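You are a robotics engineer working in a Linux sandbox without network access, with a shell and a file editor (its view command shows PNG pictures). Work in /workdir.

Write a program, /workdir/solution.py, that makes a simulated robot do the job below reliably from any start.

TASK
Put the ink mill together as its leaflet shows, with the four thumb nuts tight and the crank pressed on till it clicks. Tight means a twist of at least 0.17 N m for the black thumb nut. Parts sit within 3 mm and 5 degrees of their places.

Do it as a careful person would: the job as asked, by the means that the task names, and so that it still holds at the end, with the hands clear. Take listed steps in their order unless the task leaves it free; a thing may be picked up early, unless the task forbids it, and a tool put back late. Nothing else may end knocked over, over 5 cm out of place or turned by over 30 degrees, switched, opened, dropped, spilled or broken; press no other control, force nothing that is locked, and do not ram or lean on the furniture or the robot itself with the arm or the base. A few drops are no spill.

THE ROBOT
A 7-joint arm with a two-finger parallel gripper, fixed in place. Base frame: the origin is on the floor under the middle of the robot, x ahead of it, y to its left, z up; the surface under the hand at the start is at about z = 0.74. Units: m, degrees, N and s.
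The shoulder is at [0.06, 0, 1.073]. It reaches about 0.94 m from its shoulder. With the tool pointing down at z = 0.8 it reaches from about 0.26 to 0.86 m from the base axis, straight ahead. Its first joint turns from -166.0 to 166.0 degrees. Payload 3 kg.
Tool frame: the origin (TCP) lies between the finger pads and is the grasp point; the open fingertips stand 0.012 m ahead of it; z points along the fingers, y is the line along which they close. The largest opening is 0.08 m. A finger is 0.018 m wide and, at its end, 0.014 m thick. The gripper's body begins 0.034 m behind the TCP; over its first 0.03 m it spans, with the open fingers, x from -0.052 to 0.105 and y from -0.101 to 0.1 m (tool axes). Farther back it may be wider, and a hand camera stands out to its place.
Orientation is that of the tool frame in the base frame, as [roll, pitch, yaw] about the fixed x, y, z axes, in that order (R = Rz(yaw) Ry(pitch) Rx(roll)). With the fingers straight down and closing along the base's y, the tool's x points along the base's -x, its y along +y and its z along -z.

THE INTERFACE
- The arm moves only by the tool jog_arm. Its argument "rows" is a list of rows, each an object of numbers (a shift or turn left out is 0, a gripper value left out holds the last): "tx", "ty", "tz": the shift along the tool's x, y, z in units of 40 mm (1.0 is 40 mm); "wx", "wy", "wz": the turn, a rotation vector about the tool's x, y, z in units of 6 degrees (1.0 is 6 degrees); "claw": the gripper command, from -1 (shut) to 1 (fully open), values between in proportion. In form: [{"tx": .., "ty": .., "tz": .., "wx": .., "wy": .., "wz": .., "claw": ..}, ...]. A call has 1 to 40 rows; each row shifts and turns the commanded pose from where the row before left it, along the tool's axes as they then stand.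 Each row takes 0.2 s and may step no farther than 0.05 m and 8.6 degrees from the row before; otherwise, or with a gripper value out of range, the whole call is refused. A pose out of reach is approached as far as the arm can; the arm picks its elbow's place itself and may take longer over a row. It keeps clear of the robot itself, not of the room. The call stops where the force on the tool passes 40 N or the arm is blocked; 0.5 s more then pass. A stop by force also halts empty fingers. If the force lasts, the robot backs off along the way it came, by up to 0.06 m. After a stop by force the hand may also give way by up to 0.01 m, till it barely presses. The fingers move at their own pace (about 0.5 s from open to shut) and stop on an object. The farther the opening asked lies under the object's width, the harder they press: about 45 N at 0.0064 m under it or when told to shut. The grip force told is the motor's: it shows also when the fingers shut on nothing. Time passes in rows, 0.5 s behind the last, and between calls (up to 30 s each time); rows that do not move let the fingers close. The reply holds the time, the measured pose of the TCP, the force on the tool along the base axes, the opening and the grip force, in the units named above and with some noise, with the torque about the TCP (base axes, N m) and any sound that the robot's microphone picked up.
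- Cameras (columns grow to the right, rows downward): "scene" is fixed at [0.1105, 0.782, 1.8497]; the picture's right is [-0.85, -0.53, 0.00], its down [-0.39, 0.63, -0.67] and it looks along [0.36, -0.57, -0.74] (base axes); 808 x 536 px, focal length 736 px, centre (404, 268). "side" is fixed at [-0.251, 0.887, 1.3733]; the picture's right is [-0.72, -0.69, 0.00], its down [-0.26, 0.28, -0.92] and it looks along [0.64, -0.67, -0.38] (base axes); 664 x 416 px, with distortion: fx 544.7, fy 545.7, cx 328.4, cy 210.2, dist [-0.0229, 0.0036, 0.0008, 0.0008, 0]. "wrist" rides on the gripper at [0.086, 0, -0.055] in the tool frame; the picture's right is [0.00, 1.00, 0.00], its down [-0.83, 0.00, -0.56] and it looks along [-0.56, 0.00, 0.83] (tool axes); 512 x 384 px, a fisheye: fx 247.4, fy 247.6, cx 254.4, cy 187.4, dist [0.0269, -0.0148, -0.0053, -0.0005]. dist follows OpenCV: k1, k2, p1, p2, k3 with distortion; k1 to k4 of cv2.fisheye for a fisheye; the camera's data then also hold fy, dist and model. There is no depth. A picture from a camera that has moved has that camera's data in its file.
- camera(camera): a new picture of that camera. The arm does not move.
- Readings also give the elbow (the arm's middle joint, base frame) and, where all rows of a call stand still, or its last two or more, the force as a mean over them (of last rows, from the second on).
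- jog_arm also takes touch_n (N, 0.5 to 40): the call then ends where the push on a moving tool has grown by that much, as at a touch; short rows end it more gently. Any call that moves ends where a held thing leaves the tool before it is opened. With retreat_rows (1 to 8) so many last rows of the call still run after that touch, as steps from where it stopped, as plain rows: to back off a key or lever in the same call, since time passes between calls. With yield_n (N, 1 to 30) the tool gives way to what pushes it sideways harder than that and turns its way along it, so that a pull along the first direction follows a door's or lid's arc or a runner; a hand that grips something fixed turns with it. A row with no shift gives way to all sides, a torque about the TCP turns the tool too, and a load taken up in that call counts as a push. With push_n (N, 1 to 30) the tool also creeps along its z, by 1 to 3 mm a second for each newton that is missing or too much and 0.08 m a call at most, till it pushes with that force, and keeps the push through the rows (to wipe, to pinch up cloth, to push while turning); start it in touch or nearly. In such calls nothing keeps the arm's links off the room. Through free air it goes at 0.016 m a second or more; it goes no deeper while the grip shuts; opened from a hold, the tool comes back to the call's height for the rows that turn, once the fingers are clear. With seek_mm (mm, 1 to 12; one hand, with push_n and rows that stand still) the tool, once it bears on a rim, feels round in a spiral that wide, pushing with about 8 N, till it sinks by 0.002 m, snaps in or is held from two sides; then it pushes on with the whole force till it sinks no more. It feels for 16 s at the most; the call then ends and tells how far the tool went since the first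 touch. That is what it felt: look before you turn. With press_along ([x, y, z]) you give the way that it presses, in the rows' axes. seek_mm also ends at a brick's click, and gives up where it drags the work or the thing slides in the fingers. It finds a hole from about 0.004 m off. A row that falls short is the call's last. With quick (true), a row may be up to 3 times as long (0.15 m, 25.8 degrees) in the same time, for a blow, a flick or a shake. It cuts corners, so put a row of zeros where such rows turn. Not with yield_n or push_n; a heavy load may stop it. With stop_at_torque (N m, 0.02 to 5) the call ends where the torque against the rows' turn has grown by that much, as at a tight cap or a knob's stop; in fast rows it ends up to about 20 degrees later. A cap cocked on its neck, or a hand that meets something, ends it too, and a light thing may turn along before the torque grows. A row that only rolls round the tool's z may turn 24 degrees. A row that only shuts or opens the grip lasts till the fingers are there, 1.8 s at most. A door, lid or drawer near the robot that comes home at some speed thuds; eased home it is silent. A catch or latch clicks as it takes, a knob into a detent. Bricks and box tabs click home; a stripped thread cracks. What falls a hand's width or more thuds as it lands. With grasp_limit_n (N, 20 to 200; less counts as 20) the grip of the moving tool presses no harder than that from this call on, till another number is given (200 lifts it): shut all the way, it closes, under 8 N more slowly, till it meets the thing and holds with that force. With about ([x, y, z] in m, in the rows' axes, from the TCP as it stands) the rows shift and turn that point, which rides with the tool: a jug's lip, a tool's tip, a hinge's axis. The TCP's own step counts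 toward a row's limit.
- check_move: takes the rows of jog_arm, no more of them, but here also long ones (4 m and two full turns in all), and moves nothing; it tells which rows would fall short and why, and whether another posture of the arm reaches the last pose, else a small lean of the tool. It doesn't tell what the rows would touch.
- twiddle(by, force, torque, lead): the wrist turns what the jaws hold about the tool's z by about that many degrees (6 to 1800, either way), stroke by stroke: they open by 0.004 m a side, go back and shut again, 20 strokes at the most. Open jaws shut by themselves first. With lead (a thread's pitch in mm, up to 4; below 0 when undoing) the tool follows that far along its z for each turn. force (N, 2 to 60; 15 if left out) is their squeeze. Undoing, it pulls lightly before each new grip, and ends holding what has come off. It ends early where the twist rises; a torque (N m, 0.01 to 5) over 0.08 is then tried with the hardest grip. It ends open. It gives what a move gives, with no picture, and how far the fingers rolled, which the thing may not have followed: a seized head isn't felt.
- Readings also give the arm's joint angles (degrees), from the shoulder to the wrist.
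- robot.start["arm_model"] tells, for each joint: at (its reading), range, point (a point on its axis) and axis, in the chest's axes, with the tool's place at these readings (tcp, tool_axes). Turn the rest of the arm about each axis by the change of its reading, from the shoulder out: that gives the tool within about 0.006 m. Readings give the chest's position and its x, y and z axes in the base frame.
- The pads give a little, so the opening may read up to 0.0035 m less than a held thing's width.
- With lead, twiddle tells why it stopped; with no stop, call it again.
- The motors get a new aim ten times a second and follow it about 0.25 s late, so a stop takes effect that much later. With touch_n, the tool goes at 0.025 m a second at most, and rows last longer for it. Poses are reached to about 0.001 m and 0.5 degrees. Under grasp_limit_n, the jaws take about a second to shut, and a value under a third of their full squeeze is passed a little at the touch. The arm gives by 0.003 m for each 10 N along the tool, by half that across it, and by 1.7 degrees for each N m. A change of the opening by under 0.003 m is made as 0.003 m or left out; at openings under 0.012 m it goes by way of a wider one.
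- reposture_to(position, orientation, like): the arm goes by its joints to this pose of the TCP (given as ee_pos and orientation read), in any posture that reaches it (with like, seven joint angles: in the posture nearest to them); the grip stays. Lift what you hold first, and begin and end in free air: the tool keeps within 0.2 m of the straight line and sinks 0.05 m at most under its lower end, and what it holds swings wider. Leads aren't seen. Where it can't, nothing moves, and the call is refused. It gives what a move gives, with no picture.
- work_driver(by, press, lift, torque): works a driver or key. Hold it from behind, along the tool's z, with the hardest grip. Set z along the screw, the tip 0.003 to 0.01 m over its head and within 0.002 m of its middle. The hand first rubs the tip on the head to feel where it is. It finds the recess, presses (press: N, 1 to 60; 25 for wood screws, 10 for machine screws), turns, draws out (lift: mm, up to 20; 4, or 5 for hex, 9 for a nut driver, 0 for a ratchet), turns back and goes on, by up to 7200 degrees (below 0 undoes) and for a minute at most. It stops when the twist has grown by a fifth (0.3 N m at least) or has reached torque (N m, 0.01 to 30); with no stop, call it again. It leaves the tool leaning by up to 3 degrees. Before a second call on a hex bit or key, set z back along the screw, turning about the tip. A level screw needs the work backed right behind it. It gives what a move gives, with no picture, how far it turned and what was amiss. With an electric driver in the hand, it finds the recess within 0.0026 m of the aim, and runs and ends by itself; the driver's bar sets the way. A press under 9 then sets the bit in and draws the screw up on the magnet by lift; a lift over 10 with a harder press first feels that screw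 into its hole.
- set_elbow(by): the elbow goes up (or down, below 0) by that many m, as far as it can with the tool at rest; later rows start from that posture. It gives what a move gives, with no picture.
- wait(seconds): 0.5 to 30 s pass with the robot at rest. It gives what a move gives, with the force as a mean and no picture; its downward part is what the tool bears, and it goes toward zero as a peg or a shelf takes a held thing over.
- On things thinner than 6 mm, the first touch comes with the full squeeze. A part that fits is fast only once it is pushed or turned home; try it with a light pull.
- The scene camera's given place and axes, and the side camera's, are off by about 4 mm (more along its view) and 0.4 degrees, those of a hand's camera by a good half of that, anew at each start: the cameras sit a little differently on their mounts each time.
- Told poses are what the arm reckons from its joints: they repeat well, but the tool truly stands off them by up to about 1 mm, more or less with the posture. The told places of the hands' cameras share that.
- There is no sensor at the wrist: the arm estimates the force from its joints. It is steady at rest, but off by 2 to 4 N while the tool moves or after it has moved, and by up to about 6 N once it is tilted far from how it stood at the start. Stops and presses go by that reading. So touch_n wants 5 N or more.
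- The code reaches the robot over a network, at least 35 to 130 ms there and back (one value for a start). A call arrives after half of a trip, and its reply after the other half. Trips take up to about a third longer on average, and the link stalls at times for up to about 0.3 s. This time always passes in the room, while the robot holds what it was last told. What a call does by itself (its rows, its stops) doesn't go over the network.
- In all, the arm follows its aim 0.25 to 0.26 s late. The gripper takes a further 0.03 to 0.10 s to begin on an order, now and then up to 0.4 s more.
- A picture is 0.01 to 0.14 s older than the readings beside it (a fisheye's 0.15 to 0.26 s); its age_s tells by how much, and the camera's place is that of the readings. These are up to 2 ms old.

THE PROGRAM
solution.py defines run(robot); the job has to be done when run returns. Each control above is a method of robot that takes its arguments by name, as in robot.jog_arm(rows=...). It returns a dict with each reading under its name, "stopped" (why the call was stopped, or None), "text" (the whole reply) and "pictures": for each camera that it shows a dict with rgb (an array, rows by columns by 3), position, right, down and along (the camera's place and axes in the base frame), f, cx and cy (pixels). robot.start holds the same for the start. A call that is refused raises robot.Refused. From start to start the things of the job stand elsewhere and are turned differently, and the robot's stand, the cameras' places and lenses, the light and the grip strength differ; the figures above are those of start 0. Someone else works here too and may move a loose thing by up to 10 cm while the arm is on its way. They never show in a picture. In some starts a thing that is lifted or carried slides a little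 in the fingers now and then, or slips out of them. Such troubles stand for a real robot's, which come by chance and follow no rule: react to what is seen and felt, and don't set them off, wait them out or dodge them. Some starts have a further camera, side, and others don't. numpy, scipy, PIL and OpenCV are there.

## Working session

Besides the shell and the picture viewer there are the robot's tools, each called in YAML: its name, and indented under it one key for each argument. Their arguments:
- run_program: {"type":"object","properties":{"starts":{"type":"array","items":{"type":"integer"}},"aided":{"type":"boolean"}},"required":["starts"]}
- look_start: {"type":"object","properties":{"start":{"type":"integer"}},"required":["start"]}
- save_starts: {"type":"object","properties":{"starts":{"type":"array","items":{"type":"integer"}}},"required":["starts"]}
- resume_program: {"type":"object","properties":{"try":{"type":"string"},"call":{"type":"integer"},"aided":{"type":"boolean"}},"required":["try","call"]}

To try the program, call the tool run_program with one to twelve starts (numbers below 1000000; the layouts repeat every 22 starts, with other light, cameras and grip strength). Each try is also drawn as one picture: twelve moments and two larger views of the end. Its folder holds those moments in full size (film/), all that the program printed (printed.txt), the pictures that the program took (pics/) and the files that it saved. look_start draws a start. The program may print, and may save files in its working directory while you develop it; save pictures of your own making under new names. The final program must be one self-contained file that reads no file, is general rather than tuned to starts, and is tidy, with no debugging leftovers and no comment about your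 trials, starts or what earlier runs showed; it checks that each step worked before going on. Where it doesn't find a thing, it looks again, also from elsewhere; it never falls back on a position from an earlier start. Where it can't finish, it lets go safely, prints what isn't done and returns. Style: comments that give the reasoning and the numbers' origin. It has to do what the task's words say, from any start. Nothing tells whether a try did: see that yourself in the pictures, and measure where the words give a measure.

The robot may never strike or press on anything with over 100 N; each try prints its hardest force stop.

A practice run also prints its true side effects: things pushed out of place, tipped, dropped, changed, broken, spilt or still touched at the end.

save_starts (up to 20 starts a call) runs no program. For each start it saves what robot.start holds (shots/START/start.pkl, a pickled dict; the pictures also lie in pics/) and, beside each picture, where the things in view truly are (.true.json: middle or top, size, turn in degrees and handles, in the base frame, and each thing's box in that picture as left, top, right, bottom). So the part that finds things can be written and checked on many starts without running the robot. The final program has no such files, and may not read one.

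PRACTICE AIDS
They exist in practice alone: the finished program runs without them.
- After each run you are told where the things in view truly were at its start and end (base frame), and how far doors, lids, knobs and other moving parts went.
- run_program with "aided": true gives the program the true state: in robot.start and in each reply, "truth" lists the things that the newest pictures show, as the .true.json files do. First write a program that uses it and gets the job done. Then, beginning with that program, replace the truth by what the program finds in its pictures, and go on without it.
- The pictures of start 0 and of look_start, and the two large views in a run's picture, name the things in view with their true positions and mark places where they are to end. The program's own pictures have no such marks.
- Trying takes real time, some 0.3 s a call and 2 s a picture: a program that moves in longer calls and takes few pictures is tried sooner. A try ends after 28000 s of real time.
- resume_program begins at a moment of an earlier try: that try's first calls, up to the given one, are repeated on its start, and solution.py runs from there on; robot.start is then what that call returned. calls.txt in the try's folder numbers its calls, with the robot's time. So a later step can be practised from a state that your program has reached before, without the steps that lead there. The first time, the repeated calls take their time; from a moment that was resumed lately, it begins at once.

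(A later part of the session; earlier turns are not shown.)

run_program:
  starts: [20,21,44,45,46,47,48,49,50,51,52,53]

```text
start 20: the program ran to its end; ended at 1326 s after 759 calls; force stops 0; side effects: none; picture: runs/022_start20/film.png
truly, at the start (base frame, m): blue catch dish middle [0.455, -0.162, 0.748], turned 142.0 degrees; brass bearing block middle [0.555, -0.274, 0.751], turned 18.0 degrees; brass bearing block middle [0.81, -0.241, 0.751], turned 72.0 degrees; brass bearing block middle [0.383, -0.008, 0.751], turned -143.0 degrees; brass bearing block middle [0.542, -0.173, 0.751], turned -100.0 degrees; brass bearing block middle [0.564, 0.226, 0.751], turned 45.0 degrees; brass bearing block middle [0.636, 0.034, 0.751], turned -151.0 degrees; white roller middle [0.66, -0.416, 0.764], turned -180.0 degrees; white roller middle [0.784, -0.416, 0.764], turned -180.0 degrees; grey drive roller middle [0.719, -0.424, 0.764], turned -1.0 degrees; cap bar middle [0.688, -0.028, 0.751], turned 1.0 degrees; cap bar middle [0.721, -0.003, 0.751], turned -1.0 degrees; copper hopper middle [0.772, 0.021, 0.758], turned -93.0 degrees; red gear guard middle [0.627, -0.597, 0.777], turned -101.0 degrees; black thumb nut middle [0.507, 0.013, 0.748], turned 176.0 degrees; black thumb nut middle [0.74, 0.128, 0.748], turned 164.0 degrees
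truly, at the end (base frame, m): blue catch dish middle [0.629, -0.219, 0.76], turned -90.0 degrees; brass bearing block middle [0.667, -0.165, 0.797], turned 90.0 degrees; brass bearing block middle [0.704, -0.274, 0.797], turned 90.0 degrees; brass bearing block middle [0.704, -0.165, 0.797], turned 90.0 degrees; brass bearing block middle [0.63, -0.166, 0.797], turned -90.0 degrees; brass bearing block middle [0.667, -0.274, 0.797], turned 90.0 degrees; white roller middle [0.704, -0.211, 0.802], turned -180.0 degrees; white roller middle [0.63, -0.212, 0.802], turned -180.0 degrees; grey drive roller middle [0.667, -0.219, 0.802], turned -180.0 degrees; cap bar middle [0.666, -0.165, 0.819], turned 90.0 degrees; cap bar middle [0.667, -0.273, 0.819], turned -90.0 degrees; copper hopper middle [0.686, -0.22, 0.839], turned -90.0 degrees; red gear guard middle [0.667, -0.141, 0.79], turned -90.0 degrees; black thumb nut middle [0.601, -0.274, 0.829], turned 80.0 degrees; black thumb nut middle [0.733, -0.166, 0.829], turned 157.0 degrees; black thumb nut middle [0.601, -0.166, 0.829], turned 33.0 degrees

start 21: the program ran to its end; ended at 1501 s after 1016 calls; force stops 1, the hardest at 40 N; side effects: none; picture: runs/022_start21/film.png
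truly, at the start (base frame, m): blue catch dish middle [0.419, -0.277, 0.748], turned -112.0 degrees; brass bearing block middle [0.848, 0.081, 0.751], turned 57.0 degrees; brass bearing block middle [0.786, -0.292, 0.751], turned 160.0 degrees; brass bearing block middle [0.69, 0.153, 0.751], turned -169.0 degrees; brass bearing block middle [0.517, -0.076, 0.751], turned 14.0 degrees; brass bearing block middle [0.424, 0.066, 0.751], turned -131.0 degrees; brass bearing block middle [0.563, -0.049, 0.751], turned 67.0 degrees; white roller middle [0.631, -0.421, 0.764], turned -179.0 degrees; white roller middle [0.755, -0.419, 0.764], turned -179.0 degrees; grey drive roller middle [0.691, -0.428, 0.764], turned 0.0 degrees; cap bar middle [0.496, -0.176, 0.751], turned 94.0 degrees; cap bar middle [0.658, -0.012, 0.751], turned -44.0 degrees; copper hopper middle [0.788, 0.002, 0.758], turned -90.0 degrees; red gear guard middle [0.701, -0.605, 0.777], turned -65.0 degrees; black thumb nut middle [0.652, 0.162, 0.748], turned 177.0 degrees; black thumb nut middle [0.543, -0.226, 0.748], turned -101.0 degrees
truly, at the end (base frame, m): blue catch dish middle [0.63, -0.22, 0.76], turned -90.0 degrees; brass bearing block middle [0.704, -0.166, 0.797], turned 89.0 degrees; brass bearing block middle [0.63, -0.166, 0.797], turned 90.0 degrees; brass bearing block middle [0.667, -0.166, 0.797], turned 90.0 degrees; brass bearing block middle [0.63, -0.274, 0.797], turned -90.0 degrees; brass bearing block middle [0.704, -0.274, 0.797], turned -90.0 degrees; brass bearing block middle [0.667, -0.274, 0.797], turned 90.0 degrees; white roller middle [0.704, -0.212, 0.802], turned -180.0 degrees; white roller middle [0.629, -0.213, 0.802], turned 180.0 degrees;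 grey drive roller middle [0.667, -0.219, 0.802], turned 180.0 degrees; cap bar middle [0.666, -0.165, 0.819], turned 90.0 degrees; cap bar middle [0.667, -0.275, 0.819], turned -90.0 degrees; copper hopper middle [0.685, -0.22, 0.839], turned -90.0 degrees; red gear guard middle [0.667, -0.142, 0.79], turned -90.0 degrees; black thumb nut middle [0.601, -0.166, 0.829], turned -50.0 degrees; black thumb nut middle [0.733, -0.274, 0.829], turned 67.0 degrees

start 44: the program ran to its end; ended at 1306 s after 768 calls; force stops 0; side effects: none; picture: runs/022_start44/film.png
truly, at the start (base frame, m): blue catch dish middle [0.429, -0.026, 0.748], turned 94.0 degrees; brass bearing block middle [0.57, 0.304, 0.751], turned 136.0 degrees; brass bearing block middle [0.548, 0.218, 0.751], turned -97.0 degrees; brass bearing block middle [0.805, 0.072, 0.751], turned -39.0 degrees; brass bearing block middle [0.804, -0.085, 0.751], turned -58.0 degrees; brass bearing block middle [0.712, 0.382, 0.751], turned 174.0 degrees; brass bearing block middle [0.503, 0.331, 0.751], turned -12.0 degrees; white roller middle [0.679, -0.223, 0.764], turned 180.0 degrees; white roller middle [0.803, -0.225, 0.764], turned 180.0 degrees; grey drive roller middle [0.739, -0.232, 0.764], turned -1.0 degrees; cap bar middle [0.432, 0.198, 0.751], turned 50.0 degrees; cap bar middle [0.763, 0.221, 0.751], turned -35.0 degrees; copper hopper middle [0.905, 0.253, 0.758], turned 4.0 degrees; red gear guard middle [0.706, -0.366, 0.777], turned -92.0 degrees; black thumb nut middle [0.612, 0.143, 0.748], turned -144.0 degrees; black thumb nut middle [0.803, 0.342, 0.748], turned -76.0 degrees
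truly, at the end (base frame, m): blue catch dish middle [0.631, -0.019, 0.76], turned -91.0 degrees; brass bearing block middle [0.704, 0.034, 0.797], turned 90.0 degrees; brass bearing block middle [0.667, -0.074, 0.797], turned -90.0 degrees; brass bearing block middle [0.63, 0.034, 0.797], turned -90.0 degrees; brass bearing block middle [0.667, 0.035, 0.797], turned 90.0 degrees; brass bearing block middle [0.63, -0.074, 0.797], turned 90.0 degrees; brass bearing block middle [0.704, -0.074, 0.797], turned -90.0 degrees; white roller middle [0.705, -0.012, 0.802], turned -180.0 degrees; white roller middle [0.63, -0.013, 0.802], turned 180.0 degrees; grey drive roller middle [0.667, -0.019, 0.802], turned 180.0 degrees; cap bar middle [0.668, -0.075, 0.819], turned 90.0 degrees; cap bar middle [0.667, 0.034, 0.819], turned 90.0 degrees; copper hopper middle [0.686, -0.02, 0.839], turned 91.0 degrees; red gear guard middle [0.666, 0.059, 0.789], turned -90.0 degrees; black thumb nut middle [0.733, 0.034, 0.829], turned -121.0 degrees; black thumb nut middle [0.601, 0.034, 0.829], turned -140.0 degrees

start 45: the program ran to its end; ended at 1291 s after 496 calls; force stops 0; side effects: none; picture: runs/022_start45/film.png
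truly, at the start (base frame, m): blue catch dish middle [0.586, -0.326, 0.748], turned -108.0 degrees; brass bearing block middle [0.764, 0.345, 0.751], turned -3.0 degrees; brass bearing block middle [0.571, -0.168, 0.751], turned 139.0 degrees; brass bearing block middle [0.589, 0.049, 0.751], turned 119.0 degrees; brass bearing block middle [0.71, -0.179, 0.751], turned -44.0 degrees; brass bearing block middle [0.855, 0.04, 0.751], turned -168.0 degrees; brass bearing block middle [0.711, 0.081, 0.751], turned 91.0 degrees; white roller middle [0.724, -0.295, 0.764], turned -170.0 degrees; white roller middle [0.847, -0.274, 0.764], turned -170.0 degrees; grey drive roller middle [0.784, -0.293, 0.764], turned 9.0 degrees; cap bar middle [0.448, 0.292, 0.751], turned 9.0 degrees; cap bar middle [0.591, -0.06, 0.751], turned -16.0 degrees; copper hopper middle [0.866, 0.254, 0.758], turned 129.0 degrees; red gear guard middle [0.786, -0.449, 0.777], turned -113.0 degrees; black thumb nut middle [0.458, 0.121, 0.748], turned -157.0 degrees; black thumb nut middle [0.666, 0.356, 0.748], turned -89.0 degrees
truly, at the end (base frame, m): blue catch dish middle [0.68, -0.07, 0.76], turned 90.0 degrees; brass bearing block middle [0.754, -0.124, 0.797], turned -90.0 degrees; brass bearing block middle [0.717, -0.124, 0.797], turned 90.0 degrees; brass bearing block middle [0.68, -0.124, 0.797], turned 90.0 degrees; brass bearing block middle [0.717, -0.015, 0.797], turned -90.0 degrees; brass bearing block middle [0.68, -0.016, 0.797], turned 90.0 degrees; brass bearing block middle [0.754, -0.016, 0.797], turned -90.0 degrees; white roller middle [0.755, -0.064, 0.802], turned 180.0 degrees; white roller middle [0.68, -0.062, 0.802], turned 180.0 degrees; grey drive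 roller middle [0.717, -0.07, 0.802], turned 0.0 degrees; cap bar middle [0.717, -0.124, 0.819], turned -90.0 degrees; cap bar middle [0.737, 0.172, 0.747], turned 93.0 degrees; copper hopper middle [0.866, 0.254, 0.758], turned 129.0 degrees; red gear guard middle [0.786, -0.449, 0.777], turned -113.0 degrees; black thumb nut middle [0.458, 0.121, 0.748], turned -157.0 degrees; black thumb nut middle [0.666, 0.356, 0.748], turned -89.0 degrees
Stopped (cap bar: the fingers don't get hold of it). Not fitted: cap bar, thumb nut, thumb nut, thumb nut, thumb nut, hopper, guard, crank

start 46: the program ran to its end; ended at 1224 s after 713 calls; force stops 0; side effects: none; picture: runs/022_start46/film.png
truly, at the start (base frame, m): blue catch dish middle [0.518, -0.132, 0.748], turned -166.0 degrees; brass bearing block middle [0.533, 0.005, 0.751], turned 39.0 degrees; brass bearing block middle [0.629, 0.435, 0.751], turned -175.0 degrees; brass bearing block middle [0.649, 0.499, 0.751], turned 91.0 degrees; brass bearing block middle [0.653, 0.254, 0.751], turned 59.0 degrees; brass bearing block middle [0.699, 0.293, 0.751], turned -78.0 degrees; brass bearing block middle [0.513, 0.247, 0.751], turned -177.0 degrees; white roller middle [0.673, -0.132, 0.764], turned -170.0 degrees; white roller middle [0.796, -0.112, 0.764], turned -170.0 degrees; grey drive roller middle [0.733, -0.13, 0.764], turned 9.0 degrees; cap bar middle [0.391, 0.273, 0.751], turned 43.0 degrees; cap bar middle [0.814, 0.396, 0.751], turned 141.0 degrees; copper hopper middle [0.788, 0.126, 0.758], turned 76.0 degrees; red gear guard middle [0.713, -0.245, 0.777], turned -88.0 degrees; black thumb nut middle [0.581, 0.37, 0.748], turned 64.0 degrees; black thumb nut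 middle [0.614, 0.209, 0.748], turned 11.0 degrees
truly, at the end (base frame, m): blue catch dish middle [0.63, 0.081, 0.76], turned -90.0 degrees; brass bearing block middle [0.667, 0.135, 0.797], turned -90.0 degrees; brass bearing block middle [0.667, 0.026, 0.797], turned 90.0 degrees; brass bearing block middle [0.63, 0.134, 0.797], turned -90.0 degrees; brass bearing block middle [0.63, 0.027, 0.797], turned -90.0 degrees; brass bearing block middle [0.704, 0.027, 0.797], turned 90.0 degrees; brass bearing block middle [0.704, 0.135, 0.797], turned 90.0 degrees; white roller middle [0.704, 0.089, 0.802], turned -180.0 degrees; white roller middle [0.63, 0.088, 0.802], turned 180.0 degrees; grey drive roller middle [0.667, 0.081, 0.802], turned 180.0 degrees; cap bar middle [0.667, 0.027, 0.819], turned 90.0 degrees; cap bar middle [0.667, 0.134, 0.819], turned -89.0 degrees; copper hopper middle [0.686, 0.081, 0.839], turned 90.0 degrees; red gear guard middle [0.667, 0.159, 0.79], turned -90.0 degrees; black thumb nut middle [0.733, 0.134, 0.829], turned 53.0 degrees; black thumb nut middle [0.601, 0.134, 0.829], turned -79.0 degrees

start 47: the program ran to its end; ended at 1317 s after 792 calls; force stops 0; side effects: none; picture: runs/022_start47/film.png
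truly, at the start (base frame, m): blue catch dish middle [0.432, -0.414, 0.748], turned -43.0 degrees; brass bearing block middle [0.533, 0.023, 0.751], turned 41.0 degrees; brass bearing block middle [0.666, 0.084, 0.751], turned -31.0 degrees; brass bearing block middle [0.486, 0.181, 0.751], turned -54.0 degrees; brass bearing block middle [0.548, -0.199, 0.751], turned 159.0 degrees; brass bearing block middle [0.713, -0.267, 0.751], turned -72.0 degrees; brass bearing block middle [0.589, 0.231, 0.751], turned -137.0 degrees; white roller middle [0.6, -0.361, 0.764], turned 159.0 degrees; white roller middle [0.715, -0.406, 0.764], turned 159.0 degrees; grey drive roller middle [0.652, -0.39, 0.764], turned -22.0 degrees; cap bar middle [0.493, -0.191, 0.751], turned 166.0 degrees; cap bar middle [0.759, 0.032, 0.751], turned -2.0 degrees; copper hopper middle [0.47, -0.059, 0.758], turned -19.0 degrees; red gear guard middle [0.69, -0.559, 0.777], turned -123.0 degrees; black thumb nut middle [0.736, 0.193, 0.748], turned 130.0 degrees; black thumb nut middle [0.608, 0.036, 0.748], turned -3.0 degrees
truly, at the end (base frame, m): blue catch dish middle [0.63, -0.171, 0.76], turned -90.0 degrees; brass bearing block middle [0.667, -0.224, 0.797], turned 90.0 degrees; brass bearing block middle [0.704, -0.224, 0.797], turned -90.0 degrees; brass bearing block middle [0.63, -0.224, 0.797], turned -90.0 degrees; brass bearing block middle [0.667, -0.116, 0.797], turned -90.0 degrees; brass bearing block middle [0.704, -0.116, 0.797], turned -90.0 degrees; white roller middle [0.63, -0.164, 0.802], turned -180.0 degrees; white roller middle [0.704, -0.162, 0.802], turned -179.0 degrees; grey drive roller middle [0.667, -0.17, 0.802], turned -180.0 degrees; cap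 bar middle [0.667, -0.116, 0.819], turned 90.0 degrees; cap bar middle [0.667, -0.224, 0.819], turned 90.0 degrees; copper hopper middle [0.686, -0.171, 0.839], turned 90.0 degrees; red gear guard middle [0.667, -0.092, 0.789], turned -90.0 degrees; black thumb nut middle [0.733, -0.116, 0.829], turned -25.0 degrees; black thumb nut middle [0.733, -0.224, 0.829], turned -9.0 degrees; black thumb nut middle [0.601, -0.116, 0.829], turned -113.0 degrees

start 48: the program ran to its end; ended at 1265 s after 762 calls; force stops 1, the hardest at 40 N; side effects: none; picture: runs/022_start48/film.png
truly, at the start (base frame, m): blue catch dish middle [0.456, -0.443, 0.748], turned 36.0 degrees; brass bearing block middle [0.589, -0.031, 0.751], turned 171.0 degrees; brass bearing block middle [0.774, -0.134, 0.751], turned -164.0 degrees; brass bearing block middle [0.661, 0.01, 0.751], turned -63.0 degrees; brass bearing block middle [0.574, -0.386, 0.751], turned -19.0 degrees; brass bearing block middle [0.785, 0.01, 0.751], turned 134.0 degrees; brass bearing block middle [0.38, 0.004, 0.751], turned -87.0 degrees; white roller middle [0.65, -0.403, 0.764], turned -159.0 degrees; white roller middle [0.766, -0.361, 0.764], turned -159.0 degrees; grey drive roller middle [0.708, -0.39, 0.764], turned 20.0 degrees; cap bar middle [0.61, 0.285, 0.751], turned -91.0 degrees; cap bar middle [0.643, 0.174, 0.751], turned 153.0 degrees; copper hopper middle [0.88, 0.159, 0.758], turned -104.0 degrees; red gear guard middle [0.646, -0.525, 0.777], turned -98.0 degrees; black thumb nut middle [0.478, -0.11, 0.748], turned -84.0 degrees; black thumb nut middle [0.61, 0.02, 0.748], turned 133.0 degrees
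truly, at the end (base frame, m): blue catch dish middle [0.631, -0.17, 0.76], turned -90.0 degrees; brass bearing block middle [0.63, -0.223, 0.797], turned -90.0 degrees; brass bearing block middle [0.63, -0.115, 0.797], turned 90.0 degrees; brass bearing block middle [0.704, -0.224, 0.797], turned -90.0 degrees; brass bearing block middle [0.704, -0.115, 0.797], turned -90.0 degrees; brass bearing block middle [0.667, -0.115, 0.797], turned 90.0 degrees; brass bearing block middle [0.667, -0.224, 0.797], turned -90.0 degrees; white roller middle [0.704, -0.161, 0.802], turned 180.0 degrees; white roller middle [0.629, -0.162, 0.802], turned 180.0 degrees; grey drive roller middle [0.667, -0.169, 0.802], turned 180.0 degrees; cap bar middle [0.668, -0.224, 0.819], turned 90.0 degrees; cap bar middle [0.667, -0.115, 0.819], turned -90.0 degrees; copper hopper middle [0.686, -0.169, 0.839], turned 90.0 degrees; red gear guard middle [0.667, -0.092, 0.79], turned -90.0 degrees; black thumb nut middle [0.601, -0.116, 0.829], turned 87.0 degrees; black thumb nut middle [0.733, -0.116, 0.829], turned -60.0 degrees

start 49: the program ran to its end; ended at 2609 s after 1064 calls; force stops 0; side effects: none; picture: runs/022_start49/film.png
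truly, at the start (base frame, m): blue catch dish middle [0.542, -0.292, 0.748], turned -4.0 degrees; brass bearing block middle [0.565, -0.198, 0.751], turned -151.0 degrees; brass bearing block middle [0.597, 0.235, 0.751], turned 80.0 degrees; brass bearing block middle [0.504, -0.133, 0.751], turned -60.0 degrees; brass bearing block middle [0.578, 0.027, 0.751], turned 159.0 degrees; brass bearing block middle [0.702, 0.013, 0.751], turned 123.0 degrees; brass bearing block middle [0.57, 0.17, 0.751], turned -167.0 degrees; white roller middle [0.682, -0.331, 0.764], turned -178.0 degrees; white roller middle [0.806, -0.327, 0.764], turned -178.0 degrees; grey drive roller middle [0.741, -0.337, 0.764], turned 2.0 degrees; cap bar middle [0.77, -0.083, 0.751], turned 4.0 degrees; cap bar middle [0.633, 0.081, 0.751], turned 1.0 degrees; copper hopper middle [0.797, 0.133, 0.758], turned -94.0 degrees; red gear guard middle [0.715, -0.459, 0.777], turned -84.0 degrees; black thumb nut middle [0.683, 0.288, 0.748], turned -115.0 degrees; black thumb nut middle [0.487, -0.183, 0.748], turned 126.0 degrees
truly, at the end (base frame, m): blue catch dish middle [0.631, -0.12, 0.76], turned -89.0 degrees; brass bearing block middle [0.667, -0.066, 0.797], turned 90.0 degrees; brass bearing block middle [0.63, -0.066, 0.797], turned -90.0 degrees; brass bearing block middle [0.704, -0.174, 0.797], turned -90.0 degrees; brass bearing block middle [0.667, -0.174, 0.797], turned 90.0 degrees; brass bearing block middle [0.704, -0.066, 0.797], turned 90.0 degrees; brass bearing block middle [0.63, -0.174, 0.797], turned 90.0 degrees; white roller middle [0.705, -0.114, 0.802], turned -180.0 degrees; white roller middle [0.629, -0.113, 0.802], turned 180.0 degrees; grey drive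 roller middle [0.667, -0.121, 0.802], turned -180.0 degrees; cap bar middle [0.667, -0.066, 0.819], turned 90.0 degrees; cap bar middle [0.668, -0.174, 0.819], turned 90.0 degrees; copper hopper middle [0.686, -0.12, 0.839], turned 90.0 degrees; red gear guard middle [0.369, -0.236, 0.748], turned 74.0 degrees; black thumb nut middle [0.733, -0.066, 0.829], turned 40.0 degrees; black thumb nut middle [0.601, -0.174, 0.829], turned -60.0 degrees
Stopped (guard: it slipped out of the fingers). Not fitted: guard, crank

start 50: the program ran to its end; ended at 1700 s after 730 calls; force stops 0; side effects: none; picture: runs/022_start50/film.png
truly, at the start (base frame, m): blue catch dish middle [0.467, -0.242, 0.748], turned 144.0 degrees; brass bearing block middle [0.574, -0.229, 0.751], turned -32.0 degrees; brass bearing block middle [0.78, -0.02, 0.751], turned 103.0 degrees; brass bearing block middle [0.772, 0.083, 0.751], turned -141.0 degrees; brass bearing block middle [0.386, 0.091, 0.751], turned -41.0 degrees; brass bearing block middle [0.506, 0.133, 0.751], turned 136.0 degrees; brass bearing block middle [0.518, -0.107, 0.751], turned -67.0 degrees; white roller middle [0.644, -0.318, 0.764], turned -162.0 degrees; white roller middle [0.762, -0.28, 0.764], turned -162.0 degrees; grey drive roller middle [0.703, -0.307, 0.764], turned 18.0 degrees; cap bar middle [0.518, -0.015, 0.751], turned -60.0 degrees; cap bar middle [0.638, 0.139, 0.751], turned 0.0 degrees; copper hopper middle [0.714, 0.274, 0.758], turned 100.0 degrees; red gear guard middle [0.694, -0.454, 0.777], turned -110.0 degrees; black thumb nut middle [0.526, 0.309, 0.748], turned 17.0 degrees; black thumb nut middle [0.626, 0.35, 0.748], turned -41.0 degrees
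truly, at the end (base frame, m): blue catch dish middle [0.63, -0.119, 0.76], turned 89.0 degrees; brass bearing block middle [0.667, -0.065, 0.797], turned -90.0 degrees; brass bearing block middle [0.704, -0.066, 0.797], turned 90.0 degrees; brass bearing block middle [0.63, -0.066, 0.797], turned 90.0 degrees; brass bearing block middle [0.667, -0.174, 0.797], turned -90.0 degrees; brass bearing block middle [0.63, -0.174, 0.797], turned 90.0 degrees; brass bearing block middle [0.704, -0.174, 0.797], turned -90.0 degrees; white roller middle [0.704, -0.112, 0.802], turned -180.0 degrees; white roller middle [0.63, -0.112, 0.802], turned 180.0 degrees; grey drive roller middle [0.667, -0.121, 0.802], turned 0.0 degrees; cap bar middle [0.666, -0.173, 0.819], turned 90.0 degrees; cap bar middle [0.667, -0.066, 0.819], turned 90.0 degrees; copper hopper middle [0.714, 0.274, 0.758], turned 100.0 degrees; red gear guard middle [0.694, -0.454, 0.777], turned -110.0 degrees; black thumb nut middle [0.733, -0.174, 0.829], turned -77.0 degrees; black thumb nut middle [0.626, 0.35, 0.748], turned -41.0 degrees
Stopped (thumb nut: the fingers don't get hold of it). Not fitted: thumb nut, hopper, guard, crank

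start 51: the program ran to its end; ended at 1454 s after 305 calls; force stops 0; side effects: none; picture: runs/022_start51/film.png
truly, at the start (base frame, m): blue catch dish middle [0.822, -0.019, 0.748], turned -61.0 degrees; brass bearing block middle [0.825, 0.375, 0.751], turned 106.0 degrees; brass bearing block middle [0.515, 0.468, 0.751], turned -44.0 degrees; brass bearing block middle [0.355, 0.491, 0.751], turned -106.0 degrees; brass bearing block middle [0.342, 0.596, 0.751], turned 48.0 degrees; brass bearing block middle [0.754, 0.455, 0.751], turned -43.0 degrees; brass bearing block middle [0.344, 0.422, 0.751], turned 138.0 degrees; white roller middle [0.773, 0.174, 0.764], turned -135.0 degrees; white roller middle [0.861, 0.261, 0.764], turned -135.0 degrees; grey drive roller middle [0.821, 0.21, 0.764], turned 44.0 degrees; cap bar middle [0.48, 0.409, 0.751], turned -155.0 degrees; cap bar middle [0.652, 0.515, 0.751], turned -100.0 degrees; copper hopper middle [0.518, 0.613, 0.758], turned -44.0 degrees; red gear guard middle [0.927, 0.096, 0.777], turned -70.0 degrees; black thumb nut middle [0.193, 0.525, 0.748], turned -3.0 degrees; black thumb nut middle [0.48, 0.551, 0.748], turned 144.0 degrees
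truly, at the end (base frame, m): blue catch dish middle [0.637, 0.326, 0.76], turned -45.0 degrees; brass bearing block middle [0.825, 0.375, 0.751], turned 106.0 degrees; brass bearing block middle [0.405, 0.36, 0.751], turned -45.0 degrees; brass bearing block middle [0.338, 0.415, 0.751], turned -45.0 degrees; brass bearing block middle [0.387, 0.572, 0.751], turned 118.0 degrees; brass bearing block middle [0.754, 0.455, 0.751], turned -43.0 degrees; brass bearing block middle [0.268, 0.364, 0.751], turned 139.0 degrees; white roller middle [0.773, 0.174, 0.764], turned -135.0 degrees; white roller middle [0.861, 0.261, 0.764], turned -135.0 degrees; grey drive roller middle [0.821, 0.21, 0.764], turned 44.0 degrees; cap bar middle [0.48, 0.409, 0.751], turned -155.0 degrees; cap bar middle [0.652, 0.515, 0.751], turned -100.0 degrees; copper hopper middle [0.518, 0.613, 0.758], turned -44.0 degrees; red gear guard middle [0.927, 0.096, 0.777], turned -70.0 degrees; black thumb nut middle [0.193, 0.525, 0.748], turned -3.0 degrees; black thumb nut middle [0.48, 0.551, 0.748], turned 144.0 degrees
Stopped (bearing block: it slipped out of the fingers). Not fitted: bearing block, bearing block, bearing block, bearing block, bearing block, bearing block, white roller, white roller, drive roller, cap bar, cap bar, thumb nut, thumb nut, thumb nut, thumb nut, hopper, guard, crank

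start 52: the program ran to its end; ended at 1204 s after 763 calls; force stops 0; side effects: none; picture: runs/022_start52/film.png
truly, at the start (base frame, m): blue catch dish middle [0.461, -0.481, 0.748], turned 0.0 degrees; brass bearing block middle [0.533, -0.285, 0.751], turned -18.0 degrees; brass bearing block middle [0.671, 0.161, 0.751], turned 152.0 degrees; brass bearing block middle [0.483, -0.006, 0.751], turned 1.0 degrees; brass bearing block middle [0.798, -0.202, 0.751], turned 71.0 degrees; brass bearing block middle [0.69, 0.057, 0.751], turned 139.0 degrees; brass bearing block middle [0.43, 0.004, 0.751], turned -156.0 degrees; white roller middle [0.645, -0.446, 0.764], turned -150.0 degrees; white roller middle [0.752, -0.384, 0.764], turned -150.0 degrees; grey drive roller middle [0.7, -0.423, 0.764], turned 29.0 degrees; cap bar middle [0.563, -0.139, 0.751], turned -19.0 degrees; cap bar middle [0.727, -0.005, 0.751], turned 0.0 degrees; copper hopper middle [0.774, -0.039, 0.758], turned -90.0 degrees; red gear guard middle [0.705, -0.59, 0.777], turned -108.0 degrees; black thumb nut middle [0.409, -0.281, 0.748], turned -97.0 degrees; black thumb nut middle [0.573, 0.022, 0.748], turned -111.0 degrees
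truly, at the end (base frame, m): blue catch dish middle [0.63, -0.219, 0.76], turned -90.0 degrees; brass bearing block middle [0.63, -0.274, 0.797], turned 90.0 degrees; brass bearing block middle [0.63, -0.166, 0.797], turned 91.0 degrees; brass bearing block middle [0.667, -0.274, 0.797], turned -90.0 degrees; brass bearing block middle [0.667, -0.165, 0.797], turned 90.0 degrees; brass bearing block middle [0.704, -0.165, 0.797], turned 90.0 degrees; brass bearing block middle [0.704, -0.274, 0.797], turned -90.0 degrees; white roller middle [0.631, -0.212, 0.802], turned -180.0 degrees; white roller middle [0.705, -0.211, 0.802], turned -180.0 degrees; grey drive roller middle [0.667, -0.219, 0.802], turned -180.0 degrees; cap bar middle [0.667, -0.166, 0.819], turned -90.0 degrees; cap bar middle [0.667, -0.274, 0.819], turned -90.0 degrees; copper hopper middle [0.686, -0.219, 0.839], turned -90.0 degrees; red gear guard middle [0.667, -0.141, 0.789], turned -90.0 degrees; black thumb nut middle [0.733, -0.166, 0.829], turned 96.0 degrees; black thumb nut middle [0.733, -0.274, 0.829], turned 44.0 degrees

start 53: the program ran to its end; ended at 1496 s after 979 calls; force stops 0; side effects: none; picture: runs/022_start53/film.png
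truly, at the start (base frame, m): blue catch dish middle [0.476, -0.098, 0.748], turned -36.0 degrees; brass bearing block middle [0.544, 0.024, 0.751], turned -90.0 degrees; brass bearing block middle [0.591, 0.286, 0.751], turned 28.0 degrees; brass bearing block middle [0.707, 0.133, 0.751], turned -165.0 degrees; brass bearing block middle [0.515, 0.222, 0.751], turned -120.0 degrees; brass bearing block middle [0.721, 0.376, 0.751], turned 72.0 degrees; brass bearing block middle [0.797, 0.194, 0.751], turned 167.0 degrees; white roller middle [0.602, -0.228, 0.764], turned 168.0 degrees; white roller middle [0.723, -0.254, 0.764], turned 168.0 degrees; grey drive roller middle [0.658, -0.248, 0.764], turned -13.0 degrees; cap bar middle [0.343, 0.085, 0.751], turned -61.0 degrees; cap bar middle [0.64, 0.208, 0.751], turned -10.0 degrees; copper hopper middle [0.84, 0.307, 0.758], turned 102.0 degrees; red gear guard middle [0.743, -0.389, 0.777], turned -64.0 degrees; black thumb nut middle [0.52, 0.065, 0.748], turned 160.0 degrees; black thumb nut middle [0.495, 0.266, 0.748], turned -79.0 degrees
truly, at the end (base frame, m): blue catch dish middle [0.631, -0.02, 0.76], turned 90.0 degrees; brass bearing block middle [0.667, 0.034, 0.797], turned 90.0 degrees; brass bearing block middle [0.704, -0.074, 0.797], turned 90.0 degrees; brass bearing block middle [0.704, 0.034, 0.797], turned -90.0 degrees; brass bearing block middle [0.667, -0.074, 0.797], turned -90.0 degrees; brass bearing block middle [0.63, -0.074, 0.797], turned -90.0 degrees; brass bearing block middle [0.63, 0.034, 0.797], turned 90.0 degrees; white roller middle [0.63, -0.013, 0.802], turned -180.0 degrees; white roller middle [0.704, -0.011, 0.802], turned -180.0 degrees; grey drive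 roller middle [0.667, -0.019, 0.802], turned -180.0 degrees; cap bar middle [0.667, 0.034, 0.819], turned 91.0 degrees; cap bar middle [0.668, -0.075, 0.819], turned 90.0 degrees; copper hopper middle [0.686, -0.02, 0.839], turned -89.0 degrees; red gear guard middle [0.667, 0.058, 0.79], turned -90.0 degrees; black thumb nut middle [0.601, -0.074, 0.829], turned 162.0 degrees; black thumb nut middle [0.733, -0.074, 0.829], turned -113.0 degrees
```

```bash
cd /workdir/dev; python rep.py 022 | cut -c1-170
```

```text
== 022_start20 step 18 calls 759 t 1325.8  cal0.796 12:0.22 13:0.15 13:0.20 14:0.20 15:0.23 
   2/59 found cap bar 0.976 [0.0527 0.215 -0.000342] 0
   2/59 found cap bar 0.797 [0.0194 0.19 -0.000326] 0
   4/90 take 2.02 True 0.0148 0.035 [0.511 -19.7 0.755 0 -0 175] skew 15 [-2.4e-10 -1.39e-14 15]
   5/104 take 4.25 True 0.0148 0.032 [0.562 -28.8 0.76 -7.71 -20.1 -41.9] skew 8 [5.13 1.11e-13 19.7]
   6/120 take 4.67 True 0.0148 0.036 [0.55 23.7 0.764 24 -8.41 108] skew 16 [5.13 -1.11e-13 24.4]
   9/163 gone thumb nut 0.356 (0) [0.115 -0.244 0.000667]
   14/473 MISS it isn't where it was
   14/475 found thumb nut 0.924 [-0.103 0.404 -0.000897] 0
   14/479 studied thumb nut 0.853 0 [-3.47e-12 -3.14e-11 1]
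   14/479 TROUBLE it isn't where it was
   15/584 take 7.68 False 0.0234 0.037 [0.68 -9.6 0.757 -39.4 -6.69 99.6] skew 1.04e-15 [-11.2 1.63e-10 13.4]
   15/600 studied thumb nut 0.738 0.189 [0.00327 -0.000398 1]
   18/754: heard: snap / stopped in row 5: it sank and bears again, or is held from two sides
== 022_start21 step 18 calls 1016 t 1500.6  cal0.741 12:0.17 12:0.22 13:0.22 14:-0.02 14:0.14 14:0.28 15:0.08 15:0.40 
   5/103 gone crank 0.373 (0.605) [0.0923 0.467 0.0065]
   5/103 take 3.74 True 0.0148 0.038 [0.648 13.7 0.761 2.63 -11.7 103] skew 19.1 [0.415 -2.22e-13 20.8]
   6/118 take 5.57 True 0.0148 0.043 [0.782 -21.8 0.762 -14.4 -5.85 62.4] skew 30.1 [-3.42 0 22.4]
   6/123 or slid 0.716 0.874 [-1.5 0.2 0.2 | 0.0 3.8 0.4] SLID
   8/148 found drive roller 0.632 [0.025 -0.208 0.0237] 0
   10/181: stopped in row 1: the force on the tool passed its limit at 40 N (the readings are from after the stop)
   14/475 or slid 0.721 0.856 [-1.3 0.0 0.8 | 0.4 -1.7 0.1] SLID
   17/987 take 5.83 True 0.0158 0.048 [0.883 -43.3 0.815 -11.9 -29.7 68.1] skew 32 [-2.76e-08 0 75]
   17/992 or slid 0.135 0.994 [0.0 0.1 9.7 | 1.0 0.0 0.4] SLID
   18/1006 or slid 0.608 0.734 [0.8 -0.2 -0.7 | -1.6 -1.0 -1.1] SLID
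   18/1011: heard: snap
== 022_start44 step 18 calls 768 t 1306.5  cal0.805 12:0.18 13:0.29 14:0.24 15:-0.00 15:0.30 
   5/104 gone crank 0.34 (0.353) [0.151 -0.178 0.00652]
   5/104 take 2.27 True 0.0148 0.032 [0.748 -6.47 0.758 -6.27 -4.97 38.4] skew 8 [-3.04e-10 0 18.2]
   6/122 take 6.35 True 0.0148 0.043 [0.748 5.63 0.762 -9.07 -12.7 194] skew 34 [-1.78 5.55e-14 22.7]
   6/127 or slid 0.178 0.85 [-7.9 0.1 -1.6 | -0.6 -3.4 0.7] SLID
   7/141 or slid 0.656 0.833 [-3.0 0.2 1.5 | -0.1 0.0 0.0] SLID
   8/159 or slid 0.344 0.836 [3.8 -0.0 4.9 | -0.4 -9.5 -0.2] SLID
   14/441 or slid 0.203 0.887 [-0.5 0.0 3.4 | 0.2 -0.8 0.1] SLID
   15/543 take 1.42 True 0.0234 0.039 [0.817 24.8 0.759 0.723 -7.97 -84.8] skew 8 [-1.78e-09 0 18.7]
   15/550 or slid 0.148 0.868 [0.2 0.0 3.4 | -0.0 -0.5 -0.1] SLID
   16/700 take 9.34 False 0.044 0.06 [0.883 16.7 0.773 -28.1 -43.5 160] skew 16 [-25.3 8.33e-14 21.2]
   16/716 studied hopper 0.8 0 [-3.82e-10 6.57e-10 1]
   18/751 take 5.34 True 0.0178 0.032 [0.512 -42.5 0.755 -2.57 9.66 14.9] skew 1.48e-15 [16.5 -2.78e-14 11.9]
   18/762: heard: snap / stopped in row 5: it sank and bears again, or is held from two sides
== 022_start45 step 11 calls 496 t 1290.9  cal0.682 Stopped (cap bar: the fingers don't get hold of it). Not fitted: cap bar, thumb nut, thumb nut, thumb nut, thumb nut, 
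   4/89 take 2.59 True 0.0148 0.036 [0.657 7.14 0.762 -15.9 1.67 174] skew 16 [-1.79e-09 -2.78e-14 22.8]
   5/104 found drive roller 0.345 [0.0565 -0.223 0.0238] 0
   5/104 take 4.39 True 0.0148 0.04 [0.675 -15.4 0.755 0 -0 -88.2] skew 30 [3.33e-10 -1.11e-13 15]
   6/123 take 4.77 True 0.0148 0.043 [0.791 2.78 0.768 -2.47 -23.9 84.1] skew 28.1 [-0.839 0 28.8]
   6/128 or slid 0.611 0.852 [0.1 -0.5 -0.4 | -2.0 3.2 0.9] SLID
   8/156 found drive roller 0.681 [0.0671 -0.223 0.0238] 0
   10/197: stopped in row 20: the held thing left the tool
   10/197 MISS it slipped out of the fingers
   10/199 found cap bar 0.596 [0.00229 -0.0656 0.0694] 47.6
   10/199 found cap bar 0.497 [0.00978 -0.0782 0.007] 90
   10/203 studied cap bar 0.516 51.5 [0.729 -0.283 0.623]
   10/203 TROUBLE it slipped out of the fingers
   10/220 TROUBLE it doesn't go in
   10/222 or slid 0.612 0.821 [-0.1 0.0 -0.3 | -0.3 -2.9 0.1] SLID
   ... 66
== 022_start46 step 18 calls 713 t 1224.2  cal0.826 12:0.26 13:0.26 14:0.31 15:0.17 
   6/114 take 3.19 True 0.0148 0.036 [0.771 40.1 0.762 12.4 -10.1 141] skew 16 [-1.21e-09 0 22.8]
   15/535 take 6.2 False 0.0234 0.037 [0.592 20.5 0.757 -28.1 10.5 69.5] skew 5.63e-16 [-8.7 -2.35e-10 15.1]
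   15/551 studied thumb nut 0.709 0.25 [-0.00401 -0.00173 1]
   17/681 gone crank 0.407 (0.572) [0.122 -0.244 0.00632]
   17/681 take 3.25 True 0.0158 0.037 [0.697 -20.6 0.815 -14.8 -6.06 22.3] skew 16 [4.42e-08 0 75]
   18/707: heard: snap / stopped in row 5: it sank and bears again, or is held from two sides
== 022_start47 step 18 calls 792 t 1316.8  cal0.264 cal0.793 12:0.24 13:-0.01 13:0.25 14:0.16 14:0.21 15:0.23 
   5/109 take 4.16 True 0.0148 0.04 [0.525 -22.1 0.762 -5.84 -14.4 -71.7] skew 20.7 [2.2 1.11e-13 22.3]
   6/127 take 5.84 True 0.0148 0.044 [0.706 -22.5 0.763 13.2 8.22 72.2] skew 34 [1.78 -1.11e-13 22.8]
   8/165 or slid 0.63 0.795 [-2.8 -0.5 1.3 | 0.2 0.1 -0.1] SLID
   15/643 or slid 0.594 0.716 [0.8 -0.5 1.1 | -0.0 -2.1 0.3] SLID
   18/787: heard: snap / stopped in row 5: it sank and bears again, or is held from two sides
== 022_start48 step 18 calls 762 t 1264.8  cal0.789 12:-0.06 12:0.35 13:0.24 14:0.23 15:0.26 
   5/102 take 2.88 True 0.0148 0.039 [0.723 0.894 0.761 -10.6 -5.66 28.1] skew 19.1 [-0.415 -1.11e-13 20.9]
   5/107 or slid 0.773 0.973 [-2.1 0.1 -0.5 | -0.4 2.1 -0.1] SLID
   6/118 take 6.61 False 0.0258 0.04 [0.726 -10.6 0.755 -4.42 8.97 26.3] skew 1.81e-15 [-2.67 -7.24e-10 15.1]
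   6/132 studied bearing block 0.719 0.242 [-0.00383 -0.00177 1]
   8/167 found drive roller 0.58 [0.0414 -0.22 0.0241] 0
   10/214: stopped in row 1: the force on the tool passed its limit at 40 N (the readings are from after the stop)
   18/748 take 3.35 True 0.0178 0.031 [0.491 -24.4 0.755 -8.25 5.65 55.6] skew 15 [16.5 0 11.9]
   18/757: heard: snap
== 022_start49 step 17 calls 1064 t 2608.5  cal0.73 12:0.15 12:0.23 13:0.01 13:0.19 14:0.19 15:0.17 Stopped (guard: it slipped out of the fingers). Not fitted: guard, cra
   1/49: heard: thud / stopped in row 6: the held thing left the tool
   1/49 MISS it slipped out of the fingers
   1/51 found bearing block 0.843 [0.0141 0.315 0.00715] 90
   1/55 studied bearing block 0.689 90 [3.22e-11 1 -4.19e-11]
   1/55 TROUBLE it slipped out of the fingers
   4/102 take 3.67 True 0.0148 0.038 [0.643 1.1 0.762 0.937 15.5 46.2] skew 17.4 [-3.01 -5.55e-14 21.9]
   4/107 or slid 0.499 0.92 [-2.0 0.2 -0.6 | -0.3 2.2 -0.1] SLID
   5/120 take 5.24 True 0.0148 0.043 [0.542 -21.6 0.762 13.4 -7.89 109] skew 34 [1.78 -1.11e-13 22.7]
   5/125 or slid 0.497 0.977 [5.4 0.5 -1.4 | 1.1 4.6 0.1] SLID
   6/135 take 8.51 False 0.0258 0.04 [0.649 15.8 0.757 29.9 -2.58 85.1] skew 2.33e-15 [-10.7 0 17.1]
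   6/142 or slid 0.845 0.987 [-1.4 0.1 1.5 | 0.1 2.3 -0.0] SLID
   6/150 studied bearing block 0.805 0 [-9.82e-12 6.4e-11 1]
   7/171 or slid 0.598 0.756 [-2.8 0.3 1.1 | -0.1 -0.1 -0.2] SLID
   17/800: stopped in row 4: the held thing left the tool
   ... 50
== 022_start50 step 15 calls 730 t 1700.3  cal0.598 12:0.22 13:0.19 14:0.19 Stopped (thumb nut: the fingers don't get hold of it). Not fitted: thumb nut, hopper, guard, c
   0/24 studied dish 0.515 0 [-4.28e-10 -4.45e-10 1]
   5/104 found white roller 0.436 [-0.0223 -0.204 0.0237] 0
   7/140 studied white roller 0.676 0 [-1.65e-13 1.42e-10 1]
   7/142 found white roller 0.522 [0.0952 -0.168 0.0237] 0
   8/159 studied white roller 0.466 0.0508 [0.000324 0.000824 1]
   8/171 found white roller 0.527 [0.0951 -0.167 0.0237] 0
   8/171 found drive roller 0.382 [0.0343 -0.187 0.0237] 0
   8/175 studied white roller 0.539 0.246 [-0.000256 0.00428 1]
   8/177 found drive roller 0.487 [0.0345 -0.188 0.0237] 0
   9/194 studied drive roller 0.371 0.177 [-8.24e-05 0.00308 1]
   9/206 found drive roller 0.34 [0.0343 -0.187 0.0237] 0
   9/219 found drive roller 0.436 [0.036 -0.187 0.0237] 0
   9/223 studied drive roller 0.372 0.126 [-0.000141 0.0022 1]
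   9/235 found drive roller 0.535 [0.0341 -0.188 0.0237] 0
   ... 59
== 022_start51 step 1 calls 305 t 1453.8  cal0.189 cal0.803 Stopped (bearing block: it slipped out of the fingers). Not fitted: bearing block, bearing block, bearing bloc
   1/51 take 5 False 0.0148 0.029 [0.654 45.7 0.755 0 -0 180] skew 0 [-8.98e-10 1.39e-09 15]
   1/65 studied bearing block 0.704 0.321 [0.0051 0.00231 1]
   1/67 take 5 False 0.0148 0.029 [0.51 56 0.755 0 -0 173] skew 0 [1.66e-10 1.7e-09 15]
   1/81 studied bearing block 0.811 0.103 [-0.000702 0.00165 1]
   1/83 take 5.06 False 0.0148 0.029 [0.573 59 0.755 0 -0 -74.5] skew 1.72e-16 [1.07e-10 2.37e-09 15]
   1/98 studied bearing block 0.705 0.83 [0.00106 -0.0145 1]
   1/100 take 5.09 False 0.0148 0.029 [0.659 64.5 0.755 0 -0 73.8] skew 2.12e-15 [-1.91e-09 -4.24e-10 15]
   1/107: heard: thud / stopped in row 5: the held thing left the tool
   1/107 MISS it slipped out of the fingers
   1/109 found bearing block 0.917 [-0.0432 0.346 -0.00025] 0
   1/114 studied bearing block 0.754 0 [-3.18e-11 1.33e-10 1]
   1/114 TROUBLE it slipped out of the fingers
   1/116 take 5.08 False 0.0148 0.029 [0.652 59.7 0.755 0 -0 87.7] skew 4.65e-16 [-1.14e-09 2.89e-09 15]
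   1/130 studied bearing block 0.714 0.143 [-0.00167 -0.00186 1]
   ... 40
== 022_start52 step 18 calls 763 t 1203.5  cal0.772 12:0.31 13:0.25 14:-0.01 14:0.26 15:0.25 
   5/109 take 2.88 True 0.0148 0.038 [0.765 -15.4 0.761 11.7 2.44 11.7] skew 19.1 [-0.415 3.47e-15 20.8]
   6/123 take 3.55 True 0.0148 0.04 [0.632 14.5 0.762 14.2 6.32 64.2] skew 20.7 [2.2 -1.11e-13 22.3]
   7/143 or slid 0.601 0.739 [-3.9 -0.2 0.3 | 0.1 0.2 -0.0] SLID
   9/175 studied drive roller 0.618 0 [5.13e-14 -1.34e-09 1]
   17/713 take 5.64 True 0.0158 0.042 [0.875 -42.4 0.813 -14.5 -27.2 20.2] skew 23.4 [25.8 -1.11e-13 70.4]
   17/718 or slid 0.208 0.629 [-0.0 -0.3 2.8 | 3.5 1.6 -0.6] SLID
   17/720 in hand 0.0154 0.597 [-0.0 -0.0 -0.1 | 0.0 -0.1 -0.1]
   18/758: heard: snap / stopped in row 5: it sank and bears again, or is held from two sides
== 022_start53 step 18 calls 979 t 1495.7  cal0.774 12:0.24 13:0.24 14:0.26 15:0.13 15:0.11 15:0.18 
   6/121 take 3.66 True 0.0148 0.036 [0.76 14.8 0.762 -7.63 -14.1 61.5] skew 16 [-1.03e-09 1.11e-13 22.8]
   9/173 studied drive roller 0.619 0 [6.37e-13 -1.4e-09 1]
   18/973: heard: snap / stopped in row 5: it sank and bears again, or is held from two sides
```

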